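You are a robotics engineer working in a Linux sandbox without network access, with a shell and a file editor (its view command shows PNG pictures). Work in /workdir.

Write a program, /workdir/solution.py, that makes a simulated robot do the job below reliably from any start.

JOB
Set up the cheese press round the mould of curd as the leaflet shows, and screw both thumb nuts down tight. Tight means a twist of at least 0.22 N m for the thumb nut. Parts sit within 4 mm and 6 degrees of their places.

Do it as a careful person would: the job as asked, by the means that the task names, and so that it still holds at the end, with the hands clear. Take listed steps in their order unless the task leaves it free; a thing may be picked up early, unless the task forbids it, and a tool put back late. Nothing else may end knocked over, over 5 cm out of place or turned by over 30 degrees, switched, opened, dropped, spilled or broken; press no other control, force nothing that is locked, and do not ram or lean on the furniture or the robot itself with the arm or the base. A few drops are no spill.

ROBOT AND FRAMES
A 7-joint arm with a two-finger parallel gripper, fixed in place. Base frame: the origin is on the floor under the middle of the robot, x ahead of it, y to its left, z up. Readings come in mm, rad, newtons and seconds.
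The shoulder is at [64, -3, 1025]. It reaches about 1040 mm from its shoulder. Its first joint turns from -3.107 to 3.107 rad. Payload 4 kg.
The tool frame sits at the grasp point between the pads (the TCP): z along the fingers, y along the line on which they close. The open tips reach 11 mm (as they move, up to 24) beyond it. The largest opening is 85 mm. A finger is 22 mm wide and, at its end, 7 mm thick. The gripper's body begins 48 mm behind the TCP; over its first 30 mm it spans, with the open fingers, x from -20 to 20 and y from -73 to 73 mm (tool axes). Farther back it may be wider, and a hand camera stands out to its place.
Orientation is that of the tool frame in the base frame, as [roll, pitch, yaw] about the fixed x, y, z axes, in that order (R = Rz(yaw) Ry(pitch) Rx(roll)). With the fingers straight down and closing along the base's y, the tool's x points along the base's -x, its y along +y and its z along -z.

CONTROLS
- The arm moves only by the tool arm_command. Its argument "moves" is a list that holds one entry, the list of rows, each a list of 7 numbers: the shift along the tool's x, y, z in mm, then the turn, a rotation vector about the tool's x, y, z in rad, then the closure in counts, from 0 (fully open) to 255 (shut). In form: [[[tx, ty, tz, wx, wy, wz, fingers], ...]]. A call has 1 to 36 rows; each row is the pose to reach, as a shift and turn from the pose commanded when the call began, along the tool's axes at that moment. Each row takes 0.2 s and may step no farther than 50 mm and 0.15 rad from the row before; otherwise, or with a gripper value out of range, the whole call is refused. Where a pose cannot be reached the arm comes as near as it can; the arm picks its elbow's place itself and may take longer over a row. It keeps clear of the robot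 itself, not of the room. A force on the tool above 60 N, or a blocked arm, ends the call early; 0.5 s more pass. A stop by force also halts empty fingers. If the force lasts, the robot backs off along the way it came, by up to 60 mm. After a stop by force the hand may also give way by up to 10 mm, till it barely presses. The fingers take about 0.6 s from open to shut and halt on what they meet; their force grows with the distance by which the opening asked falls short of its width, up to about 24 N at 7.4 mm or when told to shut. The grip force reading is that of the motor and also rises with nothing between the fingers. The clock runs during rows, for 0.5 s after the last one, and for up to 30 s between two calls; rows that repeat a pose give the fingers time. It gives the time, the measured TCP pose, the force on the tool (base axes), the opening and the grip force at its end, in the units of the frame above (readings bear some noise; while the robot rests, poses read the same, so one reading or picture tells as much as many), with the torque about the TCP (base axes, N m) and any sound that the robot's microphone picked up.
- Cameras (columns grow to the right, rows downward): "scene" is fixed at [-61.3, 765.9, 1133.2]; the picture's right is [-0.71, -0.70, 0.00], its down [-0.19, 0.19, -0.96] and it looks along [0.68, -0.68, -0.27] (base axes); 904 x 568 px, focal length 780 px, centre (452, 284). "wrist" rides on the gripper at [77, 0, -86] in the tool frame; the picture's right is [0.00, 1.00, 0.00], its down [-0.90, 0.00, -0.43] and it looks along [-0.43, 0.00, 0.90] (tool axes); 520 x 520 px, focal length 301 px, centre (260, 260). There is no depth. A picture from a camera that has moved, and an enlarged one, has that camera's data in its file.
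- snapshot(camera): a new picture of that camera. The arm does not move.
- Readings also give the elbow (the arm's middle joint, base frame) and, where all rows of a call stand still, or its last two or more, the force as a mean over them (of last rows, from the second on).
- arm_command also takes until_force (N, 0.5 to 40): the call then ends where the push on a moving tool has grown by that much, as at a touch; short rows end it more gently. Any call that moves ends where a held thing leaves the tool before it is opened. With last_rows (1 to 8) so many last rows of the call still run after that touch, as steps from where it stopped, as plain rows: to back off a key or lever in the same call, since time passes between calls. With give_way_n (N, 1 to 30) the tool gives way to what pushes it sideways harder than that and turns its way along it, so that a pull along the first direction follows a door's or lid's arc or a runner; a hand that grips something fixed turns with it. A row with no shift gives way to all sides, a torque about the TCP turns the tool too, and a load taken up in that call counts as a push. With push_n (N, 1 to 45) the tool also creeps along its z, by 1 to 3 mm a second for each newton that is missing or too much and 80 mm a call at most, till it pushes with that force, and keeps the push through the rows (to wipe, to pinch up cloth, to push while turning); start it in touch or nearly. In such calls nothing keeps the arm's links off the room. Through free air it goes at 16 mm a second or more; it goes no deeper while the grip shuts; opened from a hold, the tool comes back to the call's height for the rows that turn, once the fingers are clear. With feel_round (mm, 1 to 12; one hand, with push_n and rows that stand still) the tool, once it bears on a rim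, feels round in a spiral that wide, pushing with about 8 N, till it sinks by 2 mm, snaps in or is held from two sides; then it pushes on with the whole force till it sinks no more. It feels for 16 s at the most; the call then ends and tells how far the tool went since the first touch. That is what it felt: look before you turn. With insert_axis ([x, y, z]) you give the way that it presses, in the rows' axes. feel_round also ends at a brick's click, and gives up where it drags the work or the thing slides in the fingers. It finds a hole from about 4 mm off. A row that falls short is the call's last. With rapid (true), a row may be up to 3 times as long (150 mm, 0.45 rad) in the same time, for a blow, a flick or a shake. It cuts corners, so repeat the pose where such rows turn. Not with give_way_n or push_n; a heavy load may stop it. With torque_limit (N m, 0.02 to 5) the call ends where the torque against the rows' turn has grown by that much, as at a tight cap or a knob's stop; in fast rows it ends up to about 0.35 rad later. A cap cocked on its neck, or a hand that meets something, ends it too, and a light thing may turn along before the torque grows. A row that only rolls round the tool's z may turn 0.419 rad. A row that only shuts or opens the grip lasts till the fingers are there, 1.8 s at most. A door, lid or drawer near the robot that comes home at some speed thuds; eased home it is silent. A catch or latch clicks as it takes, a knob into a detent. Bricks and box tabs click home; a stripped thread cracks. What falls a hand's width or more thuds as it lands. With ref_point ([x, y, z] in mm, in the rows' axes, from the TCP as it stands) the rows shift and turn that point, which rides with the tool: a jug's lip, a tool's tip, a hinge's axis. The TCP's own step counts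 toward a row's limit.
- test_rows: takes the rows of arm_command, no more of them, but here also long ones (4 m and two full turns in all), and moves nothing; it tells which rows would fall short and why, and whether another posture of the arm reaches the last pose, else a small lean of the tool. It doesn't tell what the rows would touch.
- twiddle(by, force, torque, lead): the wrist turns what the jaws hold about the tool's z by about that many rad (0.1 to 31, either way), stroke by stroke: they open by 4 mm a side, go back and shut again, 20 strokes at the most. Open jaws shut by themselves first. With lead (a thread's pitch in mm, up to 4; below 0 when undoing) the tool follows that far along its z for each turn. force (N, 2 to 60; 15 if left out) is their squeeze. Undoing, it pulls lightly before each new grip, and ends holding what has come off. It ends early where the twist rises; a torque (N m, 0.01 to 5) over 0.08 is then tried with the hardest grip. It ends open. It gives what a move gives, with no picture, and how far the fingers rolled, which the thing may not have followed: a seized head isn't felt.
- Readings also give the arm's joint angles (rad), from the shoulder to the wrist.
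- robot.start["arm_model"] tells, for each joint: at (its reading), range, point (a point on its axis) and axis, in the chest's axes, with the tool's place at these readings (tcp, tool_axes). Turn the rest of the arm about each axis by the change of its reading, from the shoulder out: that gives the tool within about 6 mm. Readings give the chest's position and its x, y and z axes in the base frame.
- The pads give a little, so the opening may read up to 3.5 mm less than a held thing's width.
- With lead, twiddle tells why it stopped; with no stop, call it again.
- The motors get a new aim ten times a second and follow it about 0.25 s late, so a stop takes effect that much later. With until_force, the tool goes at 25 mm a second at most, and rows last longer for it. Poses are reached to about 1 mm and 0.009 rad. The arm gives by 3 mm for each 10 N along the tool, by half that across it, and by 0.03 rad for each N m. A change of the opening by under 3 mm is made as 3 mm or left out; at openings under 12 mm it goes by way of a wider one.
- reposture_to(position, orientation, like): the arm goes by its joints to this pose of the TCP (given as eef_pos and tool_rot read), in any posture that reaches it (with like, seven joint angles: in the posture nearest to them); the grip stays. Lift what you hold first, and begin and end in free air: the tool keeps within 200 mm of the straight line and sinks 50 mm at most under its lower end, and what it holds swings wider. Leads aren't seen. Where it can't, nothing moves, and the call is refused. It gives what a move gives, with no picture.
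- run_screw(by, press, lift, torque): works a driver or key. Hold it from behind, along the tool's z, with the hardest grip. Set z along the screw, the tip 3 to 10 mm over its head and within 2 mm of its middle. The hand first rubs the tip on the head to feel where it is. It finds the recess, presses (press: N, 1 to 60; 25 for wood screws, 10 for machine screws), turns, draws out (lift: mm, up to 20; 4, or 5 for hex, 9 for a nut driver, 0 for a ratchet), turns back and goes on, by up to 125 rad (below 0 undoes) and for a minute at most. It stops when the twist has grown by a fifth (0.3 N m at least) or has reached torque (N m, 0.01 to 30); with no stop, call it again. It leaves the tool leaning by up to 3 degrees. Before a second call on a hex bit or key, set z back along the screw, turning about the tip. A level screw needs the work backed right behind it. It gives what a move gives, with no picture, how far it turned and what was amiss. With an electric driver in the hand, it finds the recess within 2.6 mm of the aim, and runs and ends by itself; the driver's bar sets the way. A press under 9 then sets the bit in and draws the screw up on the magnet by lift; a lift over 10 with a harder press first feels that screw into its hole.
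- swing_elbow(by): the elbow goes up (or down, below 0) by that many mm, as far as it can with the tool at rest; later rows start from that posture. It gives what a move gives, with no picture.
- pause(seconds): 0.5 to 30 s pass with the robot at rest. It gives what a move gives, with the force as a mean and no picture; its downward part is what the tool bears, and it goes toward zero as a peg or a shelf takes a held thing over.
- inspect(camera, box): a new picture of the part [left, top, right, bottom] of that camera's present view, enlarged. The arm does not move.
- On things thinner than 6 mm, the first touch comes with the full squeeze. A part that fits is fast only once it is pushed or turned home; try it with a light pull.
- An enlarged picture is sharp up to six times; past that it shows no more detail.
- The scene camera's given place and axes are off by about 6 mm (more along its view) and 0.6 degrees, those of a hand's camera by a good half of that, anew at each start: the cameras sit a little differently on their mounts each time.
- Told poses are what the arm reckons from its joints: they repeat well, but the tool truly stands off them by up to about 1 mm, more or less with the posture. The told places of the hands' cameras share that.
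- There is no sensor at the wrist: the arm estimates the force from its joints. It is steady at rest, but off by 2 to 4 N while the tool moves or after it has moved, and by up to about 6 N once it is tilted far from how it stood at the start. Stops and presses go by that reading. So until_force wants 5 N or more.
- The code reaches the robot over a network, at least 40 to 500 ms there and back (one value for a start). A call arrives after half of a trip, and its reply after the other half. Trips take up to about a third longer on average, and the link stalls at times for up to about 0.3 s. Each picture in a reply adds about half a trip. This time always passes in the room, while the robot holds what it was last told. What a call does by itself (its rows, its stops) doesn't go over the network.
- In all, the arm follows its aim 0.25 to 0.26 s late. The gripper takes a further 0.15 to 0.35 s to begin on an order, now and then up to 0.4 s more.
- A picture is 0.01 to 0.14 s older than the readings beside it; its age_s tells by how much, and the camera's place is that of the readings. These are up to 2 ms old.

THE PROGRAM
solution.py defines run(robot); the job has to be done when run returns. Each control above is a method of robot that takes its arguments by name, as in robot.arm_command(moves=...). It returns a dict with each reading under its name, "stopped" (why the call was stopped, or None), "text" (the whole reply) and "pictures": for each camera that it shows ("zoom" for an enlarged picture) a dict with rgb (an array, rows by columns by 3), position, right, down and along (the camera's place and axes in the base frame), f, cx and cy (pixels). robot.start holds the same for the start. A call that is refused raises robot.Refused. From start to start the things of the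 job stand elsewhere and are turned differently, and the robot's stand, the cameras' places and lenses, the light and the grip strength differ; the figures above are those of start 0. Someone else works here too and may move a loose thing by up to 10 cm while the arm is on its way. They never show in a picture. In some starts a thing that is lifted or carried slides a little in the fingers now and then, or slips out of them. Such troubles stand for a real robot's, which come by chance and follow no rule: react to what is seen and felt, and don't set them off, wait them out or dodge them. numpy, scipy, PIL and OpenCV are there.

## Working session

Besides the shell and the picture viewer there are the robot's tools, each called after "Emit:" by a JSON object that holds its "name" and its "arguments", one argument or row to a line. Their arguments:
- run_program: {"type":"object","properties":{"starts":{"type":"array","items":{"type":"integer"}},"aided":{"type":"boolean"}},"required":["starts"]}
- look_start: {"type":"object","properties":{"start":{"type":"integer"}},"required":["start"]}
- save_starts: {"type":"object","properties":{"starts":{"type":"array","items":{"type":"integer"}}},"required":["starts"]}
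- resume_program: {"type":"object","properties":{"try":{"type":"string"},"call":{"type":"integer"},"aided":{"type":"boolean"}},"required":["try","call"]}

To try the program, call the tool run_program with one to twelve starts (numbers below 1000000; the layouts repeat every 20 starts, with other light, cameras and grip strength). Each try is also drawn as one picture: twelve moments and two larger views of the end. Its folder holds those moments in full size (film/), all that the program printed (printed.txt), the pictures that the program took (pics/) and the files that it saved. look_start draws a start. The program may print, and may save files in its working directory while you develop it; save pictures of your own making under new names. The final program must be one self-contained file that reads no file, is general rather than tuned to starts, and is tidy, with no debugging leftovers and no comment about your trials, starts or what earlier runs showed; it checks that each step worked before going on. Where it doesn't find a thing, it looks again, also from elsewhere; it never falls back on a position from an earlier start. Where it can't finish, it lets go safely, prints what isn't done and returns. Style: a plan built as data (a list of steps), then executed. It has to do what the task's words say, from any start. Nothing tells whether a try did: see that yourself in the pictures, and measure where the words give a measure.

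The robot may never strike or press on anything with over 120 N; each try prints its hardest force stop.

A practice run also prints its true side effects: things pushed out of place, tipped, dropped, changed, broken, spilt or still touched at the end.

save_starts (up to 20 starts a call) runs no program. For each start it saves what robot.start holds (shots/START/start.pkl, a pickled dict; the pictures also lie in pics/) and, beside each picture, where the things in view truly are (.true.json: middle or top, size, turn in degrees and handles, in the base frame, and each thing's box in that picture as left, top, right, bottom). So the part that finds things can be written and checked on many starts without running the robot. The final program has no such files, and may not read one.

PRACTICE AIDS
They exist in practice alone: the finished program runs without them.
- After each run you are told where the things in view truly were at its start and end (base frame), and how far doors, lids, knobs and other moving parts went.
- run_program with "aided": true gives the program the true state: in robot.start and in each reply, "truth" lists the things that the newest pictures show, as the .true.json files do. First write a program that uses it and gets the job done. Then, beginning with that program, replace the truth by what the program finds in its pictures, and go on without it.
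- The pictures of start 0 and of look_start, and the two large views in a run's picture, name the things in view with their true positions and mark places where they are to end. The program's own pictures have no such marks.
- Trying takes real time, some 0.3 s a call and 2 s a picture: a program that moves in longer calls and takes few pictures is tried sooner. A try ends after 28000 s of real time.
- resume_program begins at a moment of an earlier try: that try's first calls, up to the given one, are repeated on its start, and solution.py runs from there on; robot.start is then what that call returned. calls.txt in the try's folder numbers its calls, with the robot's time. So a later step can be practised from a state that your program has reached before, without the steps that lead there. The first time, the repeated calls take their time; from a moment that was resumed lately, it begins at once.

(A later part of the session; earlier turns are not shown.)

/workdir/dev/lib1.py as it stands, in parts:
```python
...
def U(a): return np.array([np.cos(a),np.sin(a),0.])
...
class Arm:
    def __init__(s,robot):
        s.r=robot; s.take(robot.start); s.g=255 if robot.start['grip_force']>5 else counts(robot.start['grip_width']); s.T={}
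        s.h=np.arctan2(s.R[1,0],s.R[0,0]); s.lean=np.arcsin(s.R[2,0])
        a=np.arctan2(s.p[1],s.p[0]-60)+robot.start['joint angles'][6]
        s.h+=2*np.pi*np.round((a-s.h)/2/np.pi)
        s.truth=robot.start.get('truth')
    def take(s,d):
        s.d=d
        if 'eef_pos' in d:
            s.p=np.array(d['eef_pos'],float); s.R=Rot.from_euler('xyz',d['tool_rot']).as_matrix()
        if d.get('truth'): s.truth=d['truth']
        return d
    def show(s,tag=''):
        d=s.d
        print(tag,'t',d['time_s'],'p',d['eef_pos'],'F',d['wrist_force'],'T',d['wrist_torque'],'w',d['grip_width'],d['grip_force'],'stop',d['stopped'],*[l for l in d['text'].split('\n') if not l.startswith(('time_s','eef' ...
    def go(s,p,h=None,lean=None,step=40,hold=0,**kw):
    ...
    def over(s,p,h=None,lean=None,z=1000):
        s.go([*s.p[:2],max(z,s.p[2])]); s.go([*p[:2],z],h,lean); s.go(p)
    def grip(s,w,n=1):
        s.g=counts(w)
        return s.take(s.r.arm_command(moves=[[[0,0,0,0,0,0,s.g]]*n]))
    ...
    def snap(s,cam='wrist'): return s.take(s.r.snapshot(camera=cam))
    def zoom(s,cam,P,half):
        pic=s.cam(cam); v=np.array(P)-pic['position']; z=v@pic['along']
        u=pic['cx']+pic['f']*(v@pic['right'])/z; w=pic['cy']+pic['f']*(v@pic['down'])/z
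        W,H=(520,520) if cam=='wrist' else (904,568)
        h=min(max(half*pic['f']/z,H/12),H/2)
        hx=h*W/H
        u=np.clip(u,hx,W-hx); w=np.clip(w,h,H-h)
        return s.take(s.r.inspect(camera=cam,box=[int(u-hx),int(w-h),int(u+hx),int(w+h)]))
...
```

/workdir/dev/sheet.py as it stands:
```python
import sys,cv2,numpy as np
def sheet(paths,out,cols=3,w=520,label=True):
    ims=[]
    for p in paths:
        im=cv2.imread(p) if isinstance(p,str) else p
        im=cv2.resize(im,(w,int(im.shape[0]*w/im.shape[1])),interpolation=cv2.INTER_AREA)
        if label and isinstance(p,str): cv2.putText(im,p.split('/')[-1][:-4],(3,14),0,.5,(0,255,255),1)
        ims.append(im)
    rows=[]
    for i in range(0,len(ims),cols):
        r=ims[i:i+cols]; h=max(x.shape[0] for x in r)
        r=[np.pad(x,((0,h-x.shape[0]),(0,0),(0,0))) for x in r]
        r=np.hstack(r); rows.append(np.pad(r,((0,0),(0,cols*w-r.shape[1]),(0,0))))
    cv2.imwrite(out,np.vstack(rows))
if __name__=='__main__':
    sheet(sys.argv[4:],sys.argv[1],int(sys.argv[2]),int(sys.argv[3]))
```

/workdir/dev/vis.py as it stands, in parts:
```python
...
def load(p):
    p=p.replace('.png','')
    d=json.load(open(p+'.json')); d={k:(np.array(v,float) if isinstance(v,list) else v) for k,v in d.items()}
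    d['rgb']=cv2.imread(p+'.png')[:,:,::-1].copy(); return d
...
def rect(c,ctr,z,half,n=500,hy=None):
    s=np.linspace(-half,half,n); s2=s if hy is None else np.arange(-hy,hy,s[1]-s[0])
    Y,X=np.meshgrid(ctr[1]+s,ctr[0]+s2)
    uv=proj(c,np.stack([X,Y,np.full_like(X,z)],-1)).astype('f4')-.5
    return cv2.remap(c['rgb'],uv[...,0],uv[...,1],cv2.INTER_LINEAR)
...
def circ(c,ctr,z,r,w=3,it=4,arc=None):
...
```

View /workdir/v/a.png

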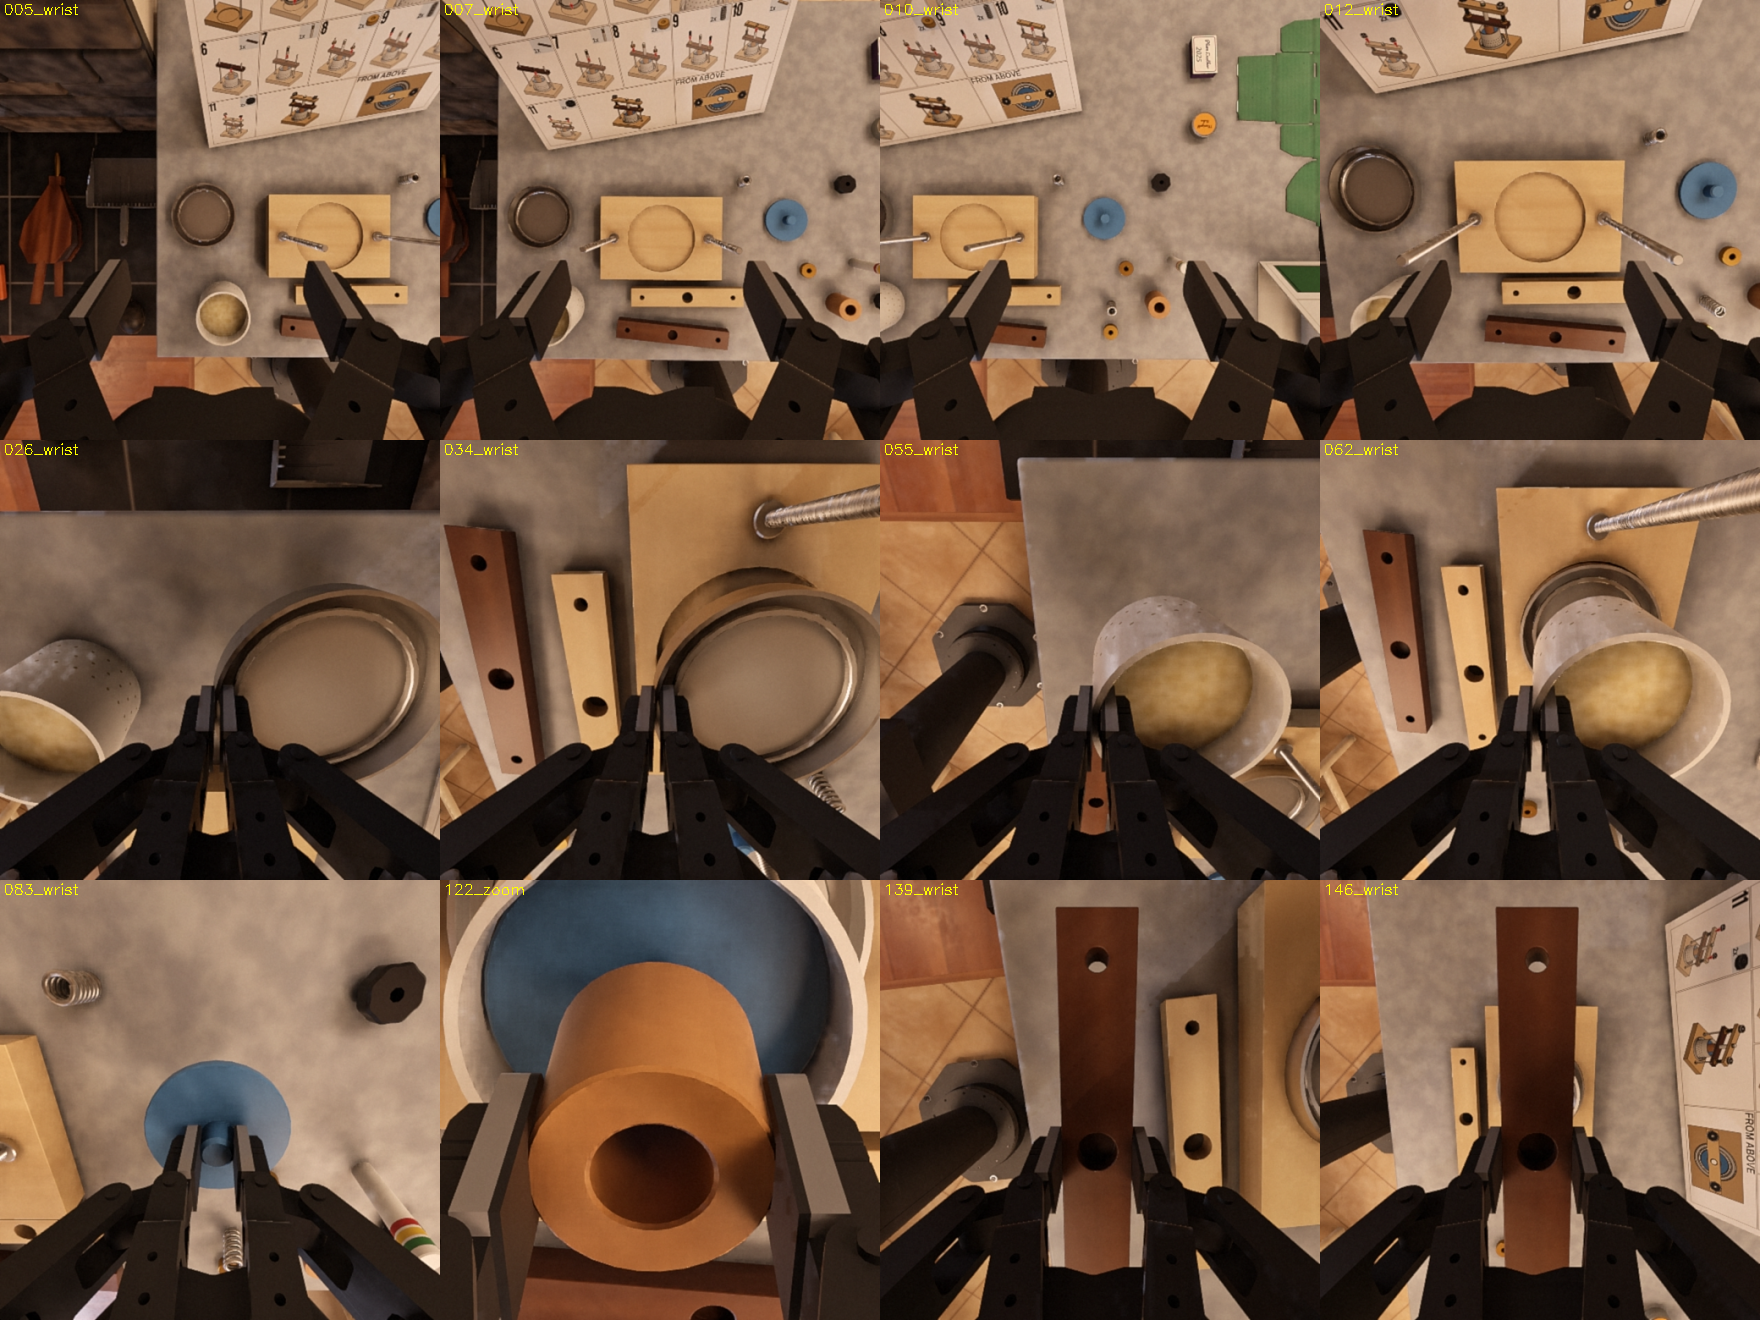

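View /workdir/v/b.png

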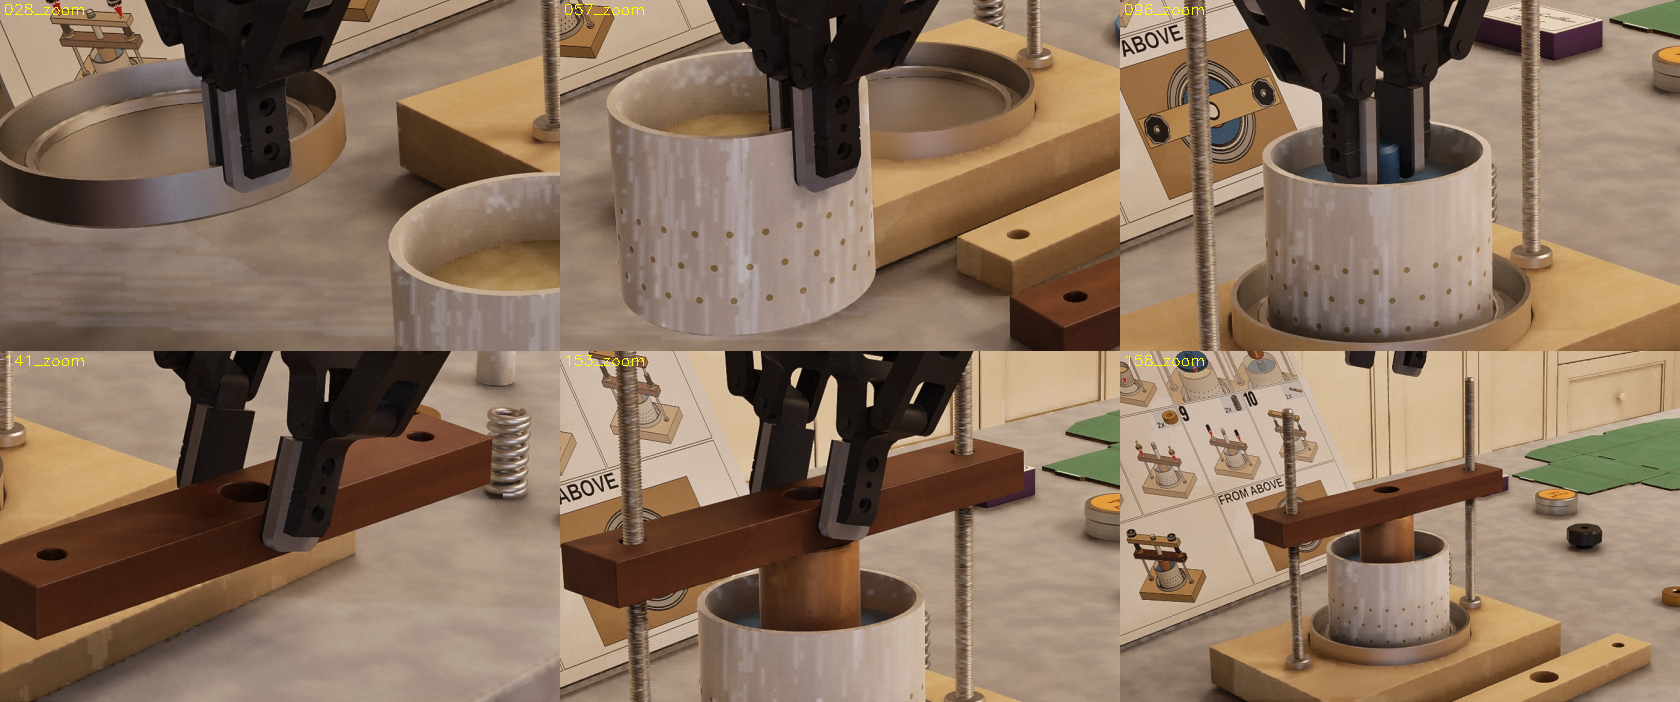

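```bash
cd /workdir; tail -4 runs/005_start0/calls.txt; sed -i "s/'stop',d\['stopped'\],\*\[l for/*[l[:400] for/" dev/lib1.py
cat dev/lib1.py > solution.py; cat >> solution.py <<'E'
def run(robot):
    a=Arm(robot)
    B=np.array([619,179,0.]); by=np.pi/2
    def pick(p,h,lean,w,look=70,half=40):
        a.grip(w); a.over(p+Z*look,h,lean,z=1010); a.snap(); a.go(p+Z*10); a.go(p,step=10,until_force=8); a.show(' down')
        a.grip(0,2); a.show(' shut'); a.go(p+Z*60,step=20); a.show(' up'); a.zoom('wrist',a.p+a.R[:,2]*20,half); a.zoom('scene',a.p-Z*20,60)
    def put(p,h,lean,z1,w,half=40,z=1040):
        a.over(p+Z*25,h,lean,z=z); a.zoom('wrist',a.p+a.R[:,2]*40,half+10); a.go(p); a.go(p); a.show(' hover'); a.zoom('wrist',a.p+a.R[:,2]*30,half)
        a.go([*p[:2],z1],step=4,until_force=8); a.show(' touch'); a.zoom('scene',a.p-Z*20,70)
        if w: a.grip(w,2); a.show(' open'); a.go([*a.p[:2],1010],step=30); a.snap()
    P=lambda x,y,z: np.array([x,y,z],float)
    rods=[B+U(by)*85,B-U(by)*85]
    print('post'); pick(P(573,-189,805+24),0,0,34,half=60)
    put(B+Z*985,0,0,945,30,half=60,z=1090)
    for r,p in zip(rods,(P(437,-72,766.5),P(558,-101,766.5))):
        print('seat'); pick(p,0,0,44,half=25); put(r+Z*990,0,0,900,38,half=25,z=1010)
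    for r,p in zip(rods,(P(725,26,780),P(487,-73,780))):
        print('spring'); pick(p,0,0,34,half=35); put(r+Z*1005,0,0,920,30,half=35)
    print('pale'); pick(P(507,125,766),by,.26,50,half=110)
    put(B-U(by)*4+Z*995,by,.26,940,44,half=110)
    print('nut'); pick(P(721,-165,771),0,0,52,half=30); put(rods[0]+Z*997,0,0,975,0,half=30)
E
```

```text
132 152.1 s arm_command
133 152.1 s snapshot
134 153.1 s arm_command
135 153.2 s inspect
```

Emit:
{"name": "resume_program", "arguments": {
  "try": "runs/005_start0",
  "call": 134,
  "aided": true
}}

```text
start 0: the program ran to its end; ended at 333 s after 161 calls; force stops 0; side effects: press nut0 is still touched; picture: runs/006_start0/film.png
truly, at the start (base frame, mm): cheese press base middle [619.0, 179.0, 848.0], turned -90.0 degrees; gauge post middle [573.0, -189.0, 782.0], turned -105.0 degrees; whey pan middle [656.0, 408.0, 749.0], turned 170.0 degrees; cheese mould middle [485.0, 371.0, 776.0], turned 168.0 degrees; follower disc middle [653.0, -59.0, 753.0], turned 46.0 degrees; pusher block middle [495.0, -157.0, 760.0], turned 106.0 degrees; dark press bar middle [438.0, 156.0, 749.0], turned -96.0 degrees; pale top bar middle [507.0, 129.0, 748.0], turned -90.0 degrees; brass spring seat middle [437.0, -72.0, 745.0], turned 82.0 degrees; coil spring middle [725.0, 26.0, 758.0], turned 30.0 degrees; brass spring seat middle [558.0, -101.0, 745.0], turned -103.0 degrees; coil spring middle [487.0, -73.0, 758.0], turned 9.0 degrees; thumb nut middle [721.0, -165.0, 750.0], turned -151.0 degrees; thumb nut middle [502.0, -242.0, 750.0], turned -138.0 degrees
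truly, at the end (base frame, mm): cheese press base middle [619.0, 179.0, 848.0], turned -90.0 degrees; gauge post middle [619.0, 176.0, 918.0], turned -105.0 degrees; whey pan middle [618.0, 179.0, 775.0], turned 169.0 degrees; cheese mould middle [618.0, 179.0, 806.0], turned 168.0 degrees; follower disc middle [619.0, 179.0, 832.0], turned 46.0 degrees; pusher block middle [620.0, 178.0, 847.0], turned 105.0 degrees; dark press bar middle [618.0, 179.0, 876.0], turned -90.0 degrees; pale top bar middle [622.0, 181.0, 967.0], turned -88.0 degrees; brass spring seat middle [619.0, 264.0, 890.0], turned 82.0 degrees; coil spring middle [619.0, 263.0, 913.0], turned 24.0 degrees; brass spring seat middle [619.0, 94.0, 890.0], turned -104.0 degrees; coil spring middle [619.0, 95.0, 913.0], turned 8.0 degrees; thumb nut middle [619.0, 264.0, 971.0], turned -151.0 degrees; thumb nut middle [502.0, -242.0, 750.0], turned -138.0 degrees; leaflet middle [917.0, 208.0, 873.0], turned -80.0 degrees
truly, parts that move: green mailer right lid wing turns from 90 (shut) to 0 (open) degrees: 0 at the start, 0 to 0 on the way, 0 at the end
he commanded pose now lies on the row's line, as far along as the tool got
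 open t 262.5 p [618.8, 263.9, 928.9] F [-0.2, -0.1, 0.5] T [0.03, -0.27, 0.0] w 30.0 0.1 mean force: [-0.22, -0.12, 0.67]
spring
 down t 272.2 p [486.6, -72.7, 781.2] F [0.5, -0.9, 1.7] T [0.07, 0.36, 0.07] w 34.0 0.0
 shut t 273.5 p [486.5, -72.7, 781.2] F [0.5, -0.9, 1.6] T [0.09, 0.39, 0.08] w 18.9 23.4 mean force: [0.5, -0.9, 1.68]
 up t 274.8 p [486.9, -72.7, 839.4] F [0.5, -0.5, -2.3] T [0.2, 0.1, 0.04] w 18.9 23.6
 hover t 281.0 p [619.0, 94.6, 1004.6] F [-0.6, -0.6, 0.3] T [0.19, 0.02, 0.14] w 18.9 23.9
 touch t 286.0 p [619.1, 93.7, 931.3] F [0.7, -1.2, 2.7] T [0.17, 0.31, 0.06] w 18.9 23.7 stopped in row 20: the force on the tool changed by as much as was asked; the commanded pose now lies on the row's line, as far along as the tool got
 open t 287.5 p [619.1, 93.7, 931.3] F [0.6, -1.0, 1.7] T [0.17, 0.31, 0.06] w 29.6 0.1 mean force: [0.67, -1.04, 1.79]
pale
 down t 298.7 p [506.1, 125.2, 766.8] F [-1.9, -0.7, 0.4] T [0.27, 0.07, 0.19] w 49.2 0.0 stopped in row 1: the force on the tool changed by as much as was asked; the commanded pose now lies on the row's line, as far along as the tool got
 shut t 300.3 p [508.1, 124.5, 767.6] F [-0.4, -0.7, 0.8] T [0.09, -0.17, -0.01] w 34.0 23.7 mean force: [-1.02, -1.01, 0.88]
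 up t 301.4 p [506.7, 124.9, 825.9] F [-0.5, -0.6, -1.8] T [0.32, 0.15, 0.12] w 34.0 23.6
 hover t 307.3 p [619.2, 174.4, 994.2] F [-0.6, -0.5, 1.3] T [0.29, -0.02, 0.15] w 34.0 24.0
 touch t 308.9 p [618.9, 175.9, 987.5] F [0.9, -0.6, 1.9] T [0.26, 0.1, 0.2] w 34.0 23.9 stopped in row 5: the force on the tool changed by as much as was asked; the commanded pose now lies on the row's line, as far along as the tool got
 open t 310.4 p [619.0, 174.5, 987.6] F [1.0, -0.1, 0.2] T [0.17, 0.29, 0.08] w 44.4 0.0 mean force: [0.93, -0.29, 0.56]
nut
 down t 320.4 p [720.6, -164.5, 769.4] F [0.0, -1.3, 1.4] T [0.27, 0.0, 0.13] w 52.5 0.0
 shut t 322.5 p [720.7, -164.5, 769.9] F [0.0, -1.3, 1.4] T [0.29, 0.0, 0.13] w 35.9 24.1 mean force: [0.0, -1.21, 1.37]
 up t 323.9 p [721.1, -165.3, 830.9] F [1.3, -1.3, -1.2] T [0.09, 0.43, 0.1] w 35.9 24.2
 hover t 331.5 p [618.6, 264.0, 996.7] F [1.5, -1.3, 0.7] T [0.33, 0.22, 0.09] w 35.9 23.5
 touch t 333.0 p [618.7, 264.1, 991.2] F [1.6, -0.8, 3.0] T [0.15, 0.26, -0.03] w 35.9 24.2 stopped in row 4: the force on the tool changed by as much as was asked; the commanded pose now lies on the row's line, as far along as the tool got
```

```bash
cd /workdir; cut -c1-130 runs/006_start0/printed.txt | head -27; ls runs/006_start0/pics | grep png | tr '\n' ' '
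```

```text
post
 down t 162.0 p [573.6, -188.9, 829.9] F [1.5, -0.5, 0.6] T [0.14, 0.14, -0.07] w 33.7 0.1
 shut t 163.6 p [573.6, -188.8, 830.0] F [1.3, -0.4, 0.9] T [0.3, 0.08, -0.23] w 17.8 24.1 mean force: [1.38, -0.47, 0.8]
 up t 165.5 p [572.8, -189.6, 887.6] F [0.6, -1.5, -1.3] T [0.41, 0.22, 0.0] w 17.8 23.6
 hover t 172.9 p [618.8, 179.0, 984.4] F [0.2, 1.0, 0.1] T [-0.1, 0.01, 0.17] w 17.8 23.9
 touch t 175.1 p [619.2, 179.2, 964.9] F [0.2, -0.7, 1.6] T [0.1, 0.03, -0.12] w 17.8 23.2 stopped in row 8: the force on the tool
 open t 176.9 p [619.2, 179.2, 964.9] F [0.4, -0.8, 0.8] T [0.12, 0.03, -0.12] w 29.6 0.1 mean force: [0.39, -0.71, 0.99]
seat
 down t 187.2 p [436.3, -72.5, 766.5] F [1.4, 0.8, 1.4] T [0.12, 0.28, 0.18] w 44.8 0.0
 shut t 189.1 p [436.4, -72.2, 767.3] F [1.1, 0.6, 0.9] T [-0.07, 0.37, 0.12] w 27.8 23.4 mean force: [1.17, 0.76, 0.98]
 up t 191.0 p [437.5, -71.9, 825.2] F [0.3, -0.3, 0.0] T [-0.04, 0.1, 0.15] w 27.8 23.5
 hover t 197.9 p [619.0, 264.1, 988.9] F [0.0, -0.7, -0.1] T [0.12, 0.04, 0.13] w 27.8 24.2
 touch t 203.9 p [619.0, 264.2, 908.9] F [0.9, -1.6, 0.7] T [0.36, 0.0, -0.09] w 27.8 23.9 stopped in row 3: the force on the tool
 open t 205.3 p [619.1, 264.2, 908.9] F [1.6, -1.2, 0.3] T [0.43, 0.18, -0.11] w 38.1 0.0 mean force: [1.46, -1.2, 0.53]
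seat
 down t 215.0 p [557.9, -101.2, 766.2] F [0.0, -0.8, 1.7] T [0.25, 0.08, 0.12] w 43.7 0.1
 shut t 216.6 p [558.0, -101.0, 766.4] F [-0.1, -0.4, 1.4] T [0.18, 0.04, 0.16] w 27.4 23.6 mean force: [-0.09, -0.65, 1.67]
 up t 217.9 p [558.1, -100.5, 826.9] F [0.6, -2.1, -1.1] T [0.42, 0.13, 0.04] w 27.4 24.1
 hover t 225.6 p [618.8, 93.8, 989.7] F [0.5, -0.3, 1.1] T [0.16, 0.16, 0.06] w 27.4 24.0
 touch t 231.6 p [619.7, 93.8, 909.2] F [0.5, -0.6, 2.1] T [0.35, 0.2, 0.18] w 27.4 24.5 stopped in row 3: the force on the tool c
 open t 233.1 p [619.7, 93.8, 909.1] F [0.5, -0.4, 1.3] T [0.33, 0.19, 0.18] w 38.5 0.0 mean force: [0.54, -0.47, 1.55]
spring
 down t 241.7 p [725.2, 25.8, 780.3] F [-0.1, -1.0, 0.6] T [0.2, 0.0, 0.15] w 34.4 0.0
 shut t 243.0 p [725.0, 26.0, 779.2] F [0.0, -0.9, 0.4] T [0.23, 0.0, 0.1] w 18.5 24.3 mean force: [-0.06, -0.9, 0.43]
 up t 244.4 p [725.1, 25.8, 840.4] F [0.5, 0.8, -0.1] T [-0.21, 0.11, 0.14] w 18.5 23.6
 hover t 255.1 p [619.1, 264.6, 1004.9] F [0.5, -0.6, 0.4] T [0.22, 0.03, 0.07] w 18.1 23.4
 touch t 261.0 p [618.8, 264.0, 929.0] F [-0.3, -0.2, 1.7] T [0.08, -0.2, 0.03] w 17.8 23.5 stopped in row 2: the force on the too
164_wrist.png 169_zoom.png 170_zoom.png 175_zoom.png 178_zoom.png 180_zoom.png 184_wrist.png 189_wrist.png 195_zoom.png 196_zoom.png 200_zoom.png 204_zoom.png 207_zoom.png 210_wrist.png 216_wrist.png 221_zoom.png 222_zoom.png 227_zoom.png 230_zoom.png 234_zoom.png 237_wrist.png 242_wrist.png 248_zoom.png 249_zoom.png 253_zoom.png 256_zoom.png 260_zoom.png 263_wrist.png 268_wrist.png 274_zoom.png 275_zoom.png 279_zoom.png 282_zoom.png 284_zoom.png 288_wrist.png 293_wrist.png 298_zoom.png 299_zoom.png 304_zoom.png 307_zoom.png 309_zoom.png 312_wrist.png 317_wrist.png 323_zoom.png 324_zoom.png 328_zoom.png 331_zoom.png 333_zoom.png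 
```

```bash
cd /workdir/runs/006_start0/pics; python3 /workdir/dev/sheet.py /workdir/v/a.png 5 360 169_zoom.png 178_zoom.png 184_wrist.png 200_zoom.png 204_zoom.png 253_zoom.png 256_zoom.png 288_wrist.png 304_zoom.png 328_zoom.png;  python3 /workdir/dev/sheet.py /workdir/v/b.png 3 560 180_zoom.png 207_zoom.png 284_zoom.png 309_zoom.png 324_zoom.png 333_zoom.png
```

```text
(no output)
```

View /workdir/v/a.png

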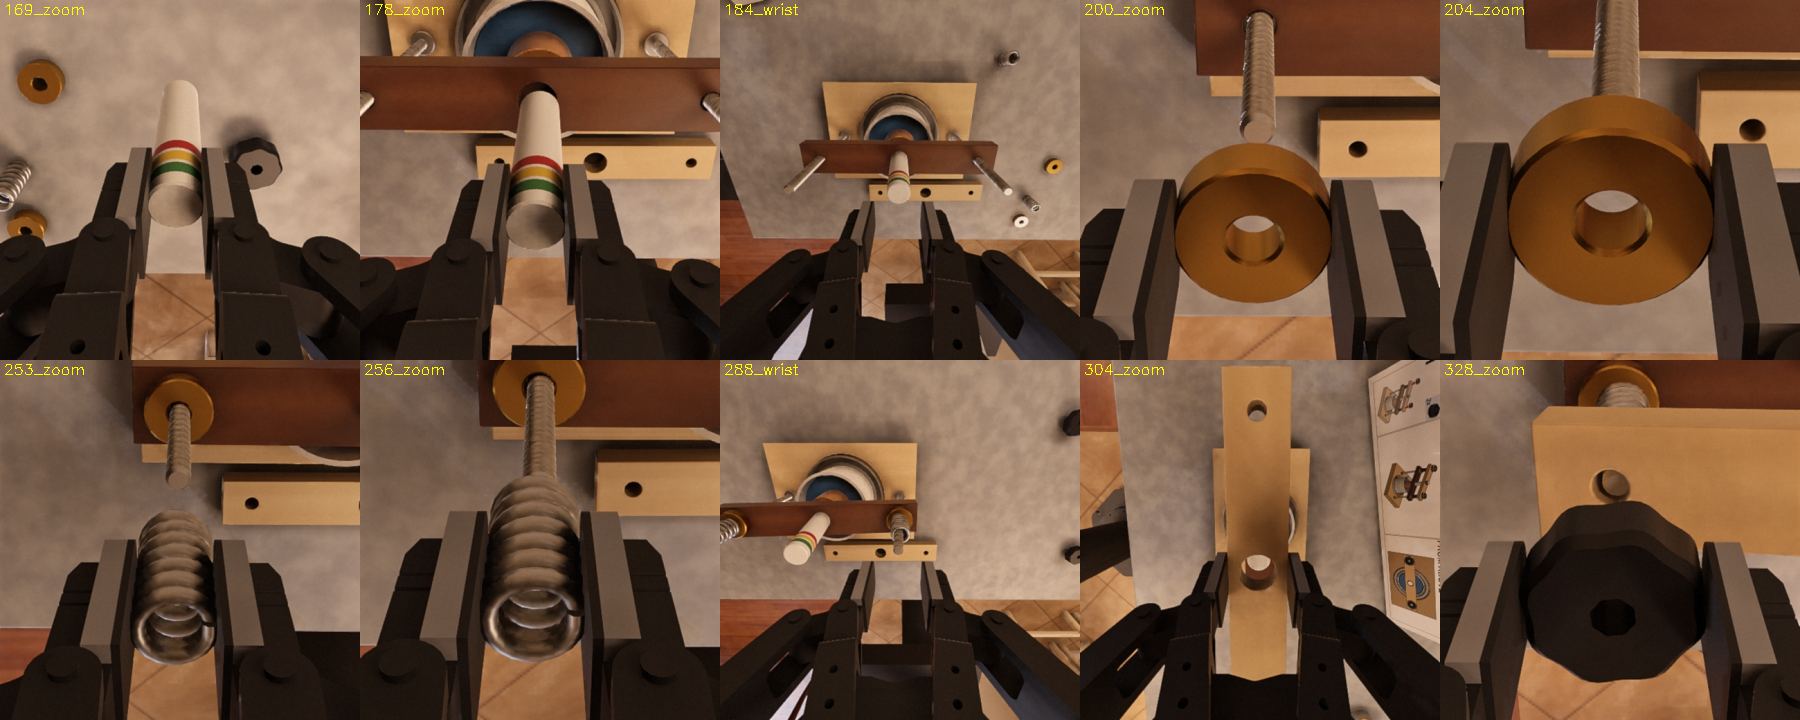

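View /workdir/v/b.png

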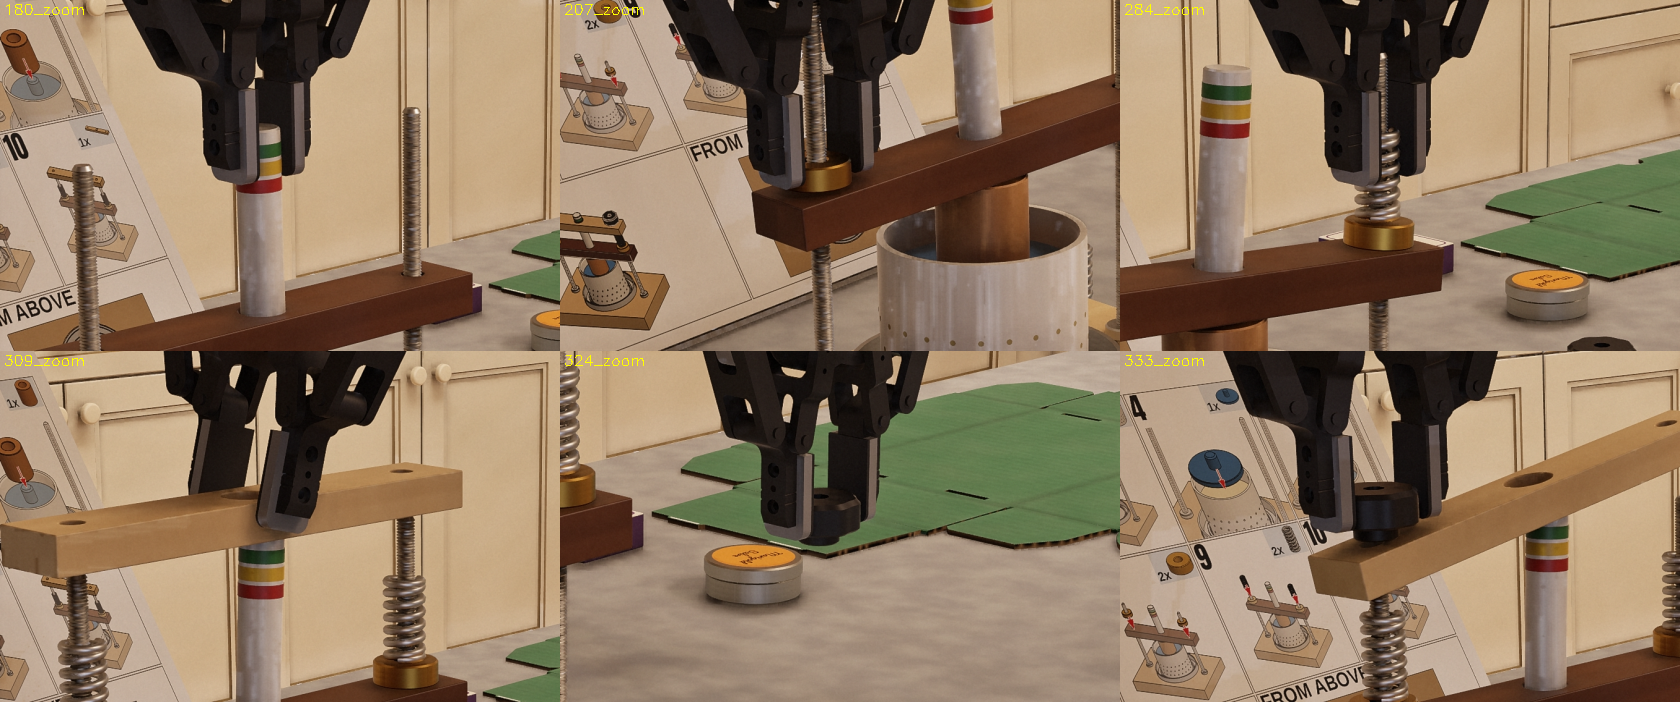

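```bash
cd /workdir/dev; cat > m2.py <<'E'
from vis import *
from sheet import sheet
D='/workdir/runs/006_start0/pics/'
ims=[]
for f in ('184_wrist','210_wrist','237_wrist','263_wrist','288_wrist'):
    c=load(D+f); print(f,circ(c,(619,179),960,8.3,w=6,it=6))
    im=rect(c,(619,179),959,110,n=1100,hy=20)[:,:,::-1].copy()
    for y in (-85,0,85): cv2.drawMarker(im,(int(550+y*5),100),(0,255,0))
    ims.append(im)
sheet(ims,'/workdir/v/a.png',1,1100)
E
python3 m2.py; grep -n "" ../runs/006_start0/calls.txt | sed -n '255,300p' | cut -d: -f2 | tr '\n' ';'
```

```text
184_wrist (array([620.84, 179.34]), np.float64(9.66), np.float64(0.27))
210_wrist (array([618.09, 186.01]), np.float64(8.59), np.float64(0.41))
237_wrist (array([620.86, 175.92]), np.float64(9.93), np.float64(0.12))
263_wrist (array([618.1 , 186.94]), np.float64(8.76), np.float64(0.29))
288_wrist (array([618.71, 171.04]), np.float64(9.03), np.float64(0.41))
255 294.6 s arm_command;256 296.3 s arm_command;257 296.4 s snapshot;258 297.4 s arm_command;259 298.7 s arm_command;260 300.3 s arm_command;261 301.4 s arm_command;262 301.5 s inspect;263 301.6 s inspect;264 303.4 s arm_command;265 304.9 s arm_command;266 305.7 s arm_command;267 305.8 s inspect;268 306.6 s arm_command;269 307.3 s arm_command;270 307.4 s inspect;271 308.9 s arm_command;272 309.0 s inspect;273 310.4 s arm_command;274 311.2 s arm_command;275 311.2 s snapshot;276 312.4 s arm_command;277 313.2 s arm_command;278 316.5 s arm_command;279 318.2 s arm_command;280 318.3 s snapshot;281 319.3 s arm_command;282 320.4 s arm_command;283 322.5 s arm_command;284 323.9 s arm_command;285 323.9 s inspect;286 324.0 s inspect;287 325.9 s arm_command;288 329.1 s arm_command;289 329.9 s arm_command;290 329.9 s inspect;291 330.7 s arm_command;292 331.5 s arm_command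;293 331.6 s inspect;294 333.0 s arm_command;295 333.1 s inspect;
```

View /workdir/v/a.png

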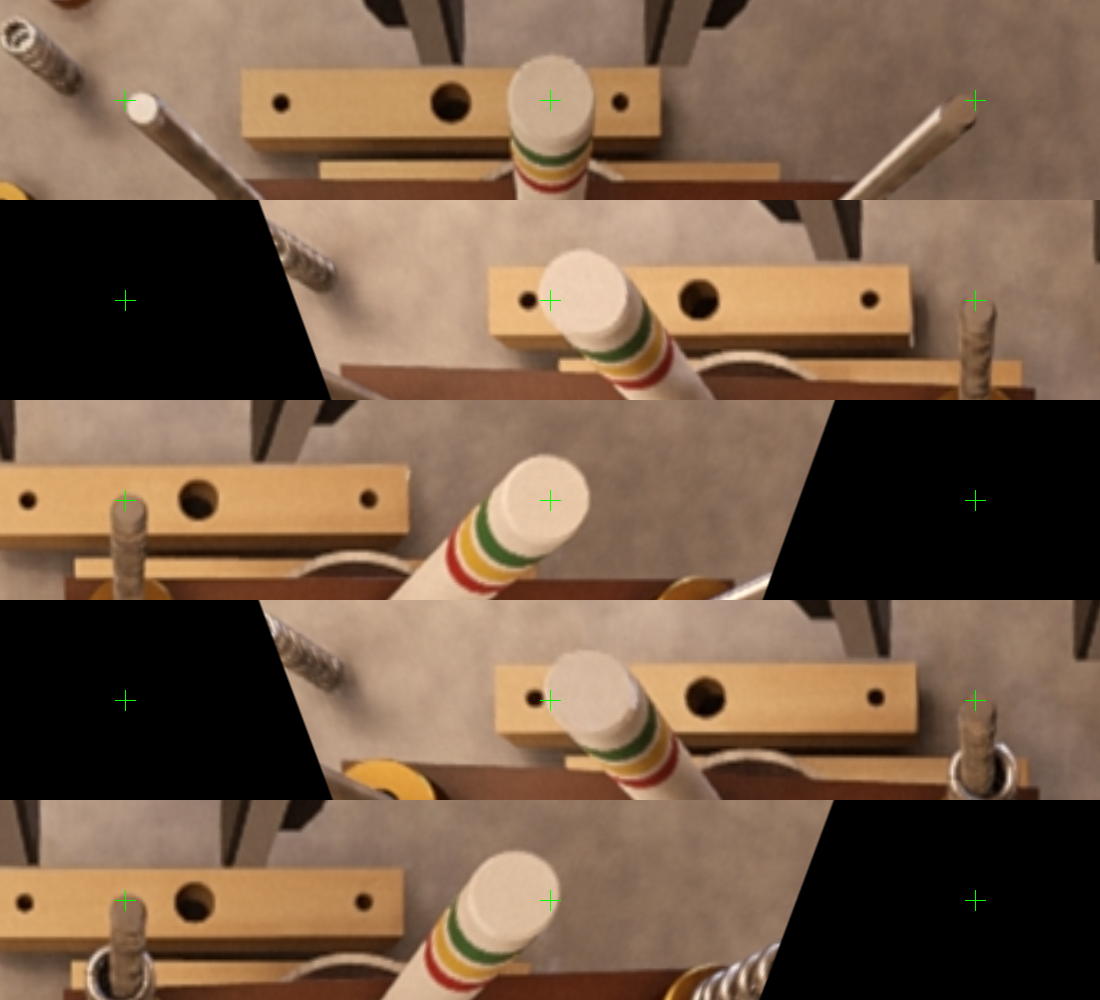

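```bash
cd /workdir; grep -n "" runs/006_start0/calls.txt | sed -n '248,254p' | cut -d: -f2 | tr '\n' ';'
cat dev/lib1.py > solution.py; cat >> solution.py <<'E'
def run(robot):
    a=Arm(robot)
    B=np.array([619,179,0.]); by=np.pi/2
    def pick(p,h,lean,w,look=70,half=40):
        a.grip(w); a.over(p+Z*look,h,lean,z=1010); a.snap(); a.go(p+Z*10); a.go(p,step=10,until_force=8); a.show(' down')
        a.grip(0,2); a.show(' shut'); a.go(p+Z*60,step=20); a.show(' up'); a.zoom('wrist',a.p+a.R[:,2]*20,half)
    def put(p,h,lean,z1,w,half=40,z=1040):
        a.over(p+Z*25,h,lean,z=z); a.zoom('wrist',a.p+a.R[:,2]*40,half+10); a.go(p); a.go(p); a.show(' hover')
        a.go([*p[:2],z1],step=4,until_force=8); a.show(' touch'); a.zoom('scene',a.p-Z*20,70)
        if w: a.grip(w,2); a.show(' open'); a.go([*a.p[:2],1010],step=30); a.snap()
    P=lambda x,y,z: np.array([x,y,z],float)
    rods=[B+U(by)*85,B-U(by)*85]
    a.grip(44); a.go(B+Z*1010); a.zoom('wrist',B+Z*940,100); a.zoom('scene',B+Z*920,70)
    a.go(B+Z*970,step=15); a.grip(0,2); a.show('post'); a.grip(34,2); a.go(B+Z*1010); a.zoom('wrist',B+Z*940,100); a.zoom('scene',B+Z*920,70)
    print('pale'); pick(P(506,125,769),by,.26,44,half=110)
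    put(B-U(by)*4+Z*997,by,.26,940,44,half=110)
    print('nut'); pick(P(721,-165,771),0,0,52,half=30); put(rods[0]+Z*997,0,0,975,0,half=30)
    for k in range(4):
        d=a.take(robot.twiddle(by=31 if k else 6.28,lead=1.25,torque=0.3)); a.show('tw'); print(d["joint angles"]); a.zoom('scene',rods[0]+Z*950,50)
E
```

```text
248 286.0 s arm_command;249 286.1 s inspect;250 287.5 s arm_command;251 289.4 s arm_command;252 289.4 s snapshot;253 290.6 s arm_command;254 291.4 s arm_command;
```

Emit:
{"name": "resume_program", "arguments": {
  "try": "runs/006_start0",
  "call": 251,
  "aided": true
}}

```text
start 0: the program ran to its end; ended at 560 s after 57 calls; force stops 0; side effects: none; picture: runs/007_start0/film.png
truly, at the start (base frame, mm): cheese press base middle [619.0, 179.0, 848.0], turned -90.0 degrees; gauge post middle [573.0, -189.0, 782.0], turned -105.0 degrees; whey pan middle [656.0, 408.0, 749.0], turned 170.0 degrees; cheese mould middle [485.0, 371.0, 776.0], turned 168.0 degrees; follower disc middle [653.0, -59.0, 753.0], turned 46.0 degrees; pusher block middle [495.0, -157.0, 760.0], turned 106.0 degrees; dark press bar middle [438.0, 156.0, 749.0], turned -96.0 degrees; pale top bar middle [507.0, 129.0, 748.0], turned -90.0 degrees; brass spring seat middle [437.0, -72.0, 745.0], turned 82.0 degrees; coil spring middle [725.0, 26.0, 758.0], turned 30.0 degrees; brass spring seat middle [558.0, -101.0, 745.0], turned -103.0 degrees; coil spring middle [487.0, -73.0, 758.0], turned 9.0 degrees; thumb nut middle [721.0, -165.0, 750.0], turned -151.0 degrees; thumb nut middle [502.0, -242.0, 750.0], turned -138.0 degrees
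truly, at the end (base frame, mm): cheese press base middle [619.0, 180.0, 848.0], turned -90.0 degrees; gauge post middle [619.0, 181.0, 918.0], turned -104.0 degrees; whey pan middle [619.0, 179.0, 775.0], turned 169.0 degrees; cheese mould middle [619.0, 180.0, 806.0], turned 168.0 degrees; follower disc middle [620.0, 179.0, 832.0], turned 46.0 degrees; pusher block middle [620.0, 179.0, 847.0], turned 105.0 degrees; dark press bar middle [619.0, 179.0, 876.0], turned -90.0 degrees; pale top bar middle [619.0, 180.0, 939.0], turned -90.0 degrees; brass spring seat middle [619.0, 265.0, 887.0], turned 82.0 degrees; coil spring middle [619.0, 264.0, 910.0], turned 23.0 degrees; brass spring seat middle [619.0, 95.0, 894.0], turned -104.0 degrees; coil spring middle [620.0, 95.0, 917.0], turned 8.0 degrees; thumb nut middle [619.0, 265.0, 955.0], turned 65.0 degrees; thumb nut middle [502.0, -242.0, 750.0], turned -138.0 degrees; leaflet middle [917.0, 208.0, 873.0], turned -80.0 degrees
truly, parts that move: green mailer right lid wing turns from 90 (shut) to 0 (open) degrees: 0 at the start, 0 to 0 on the way, 0 at the end; green mailer right back ear turns from 90 (shut) to 0 (open) degrees: 0 at the start, 0 to 0 on the way, 0 at the end; green mailer right inner wall turns from 90 (shut) to 0 (open) degrees: 0 at the start, 0 to 0 on the way, 0 at the end
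post t 295.0 p [619.0, 178.7, 970.6] F [0.5, -0.1, 1.3] T [0.14, 0.08, 0.19] w 17.8 24.1 mean force: [0.55, -0.08, 1.29]
pale
 down t 306.5 p [506.1, 124.8, 769.1] F [-0.6, -0.9, 2.7] T [0.05, -0.05, 0.28] w 43.7 0.1
 shut t 307.9 p [506.3, 125.0, 769.2] F [-0.6, -0.2, 2.4] T [-0.07, -0.16, 0.19] w 34.0 23.6 mean force: [-0.53, -0.44, 2.41]
 up t 309.0 p [506.3, 124.9, 829.4] F [0.4, -0.5, -1.8] T [0.29, 0.06, -0.02] w 34.0 23.3
 hover t 314.8 p [618.5, 175.2, 997.2] F [0.0, -1.6, -0.5] T [0.26, 0.02, 0.04] w 34.0 23.6
 touch t 316.4 p [618.7, 176.0, 988.4] F [-0.5, -1.4, 0.0] T [0.27, -0.01, 0.12] w 34.0 24.1 stopped in row 5: the force on the tool changed by as much as was asked; the commanded pose now lies on the row's line, as far along as the tool got
 open t 317.9 p [618.1, 175.1, 988.6] F [-0.5, -0.9, 1.1] T [0.05, -0.03, 0.16] w 44.4 0.1 mean force: [-0.49, -1.03, 0.76]
nut
 down t 328.0 p [721.5, -164.2, 771.4] F [0.4, -0.7, 2.1] T [0.11, 0.08, -0.04] w 52.5 0.1
 shut t 330.0 p [721.4, -164.7, 770.9] F [0.5, -0.8, 0.5] T [0.25, 0.16, -0.11] w 35.9 23.3 mean force: [0.53, -0.68, 0.82]
 up t 331.4 p [720.9, -165.4, 831.6] F [1.0, -1.4, -0.2] T [0.2, 0.21, 0.09] w 35.9 23.8
 hover t 339.4 p [618.9, 264.3, 996.7] F [-0.3, -1.7, 0.1] T [0.34, 0.11, 0.06] w 35.9 23.8
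 touch t 341.1 p [619.0, 264.0, 984.2] F [0.2, -0.5, 3.6] T [0.19, -0.09, 0.2] w 35.9 23.2 stopped in row 6: the force on the tool changed by as much as was asked; the commanded pose now lies on the row's line, as far along as the tool got
tw t 374.2 p [619.6, 264.2, 979.1] F [0.0, -0.4, 0.3] T [0.11, 0.01, 0.09] w 53.6 0.0 mean force: [0.13, -0.51, 0.47] fingers rolled: 6.283 strokes: 4
[0.23, 0.883, -0.59, 0.81, 0.428, 1.546, -0.642]
tw t 438.7 p [618.5, 264.6, 974.8] F [0.7, 0.7, 0.1] T [-0.07, 0.21, 0.07] w 53.6 0.0 mean force: [1.02, 1.24, -0.02] fingers rolled: 14.835 strokes: 6
[0.588, 0.817, 0.38, 0.874, -0.276, 1.487, -2.569]
tw t 499.4 p [619.6, 265.1, 973.6] F [0.9, -1.2, -0.1] T [0.33, 0.25, 0.29] w 53.6 0.0 mean force: [1.03, -1.28, 0.06] fingers rolled: 12.741 strokes: 5
[0.632, 0.824, 0.482, 0.887, -0.34, 1.484, -2.717]
tw t 559.9 p [620.2, 265.3, 971.1] F [-0.3, -0.5, 0.5] T [0.15, -0.05, 0.22] w 53.6 0.1 mean force: [-0.36, -0.4, 0.54] fingers rolled: 12.566 strokes: 5
[0.634, 0.838, 0.499, 0.873, -0.354, 1.499, -2.714]
```

```bash
cd /workdir/runs/007_start0/pics; ls *.png | tr '\n' ' '; f=($(ls *zoom.png)); python3 /workdir/dev/sheet.py /workdir/v/b.png 4 450 ${f[0]} ${f[2]} ${f[5]} ${f[8]} ${f[1]} ${f[3]} ${f[6]} ${f[9]} ${f[10]} ${f[11]} ${f[12]} ${f[13]}
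```

```text
291_zoom.png 292_zoom.png 298_zoom.png 299_zoom.png 304_wrist.png 309_zoom.png 314_zoom.png 318_zoom.png 321_wrist.png 326_wrist.png 332_zoom.png 336_zoom.png 340_zoom.png 343_zoom.png 346_zoom.png 349_zoom.png 352_zoom.png 
```

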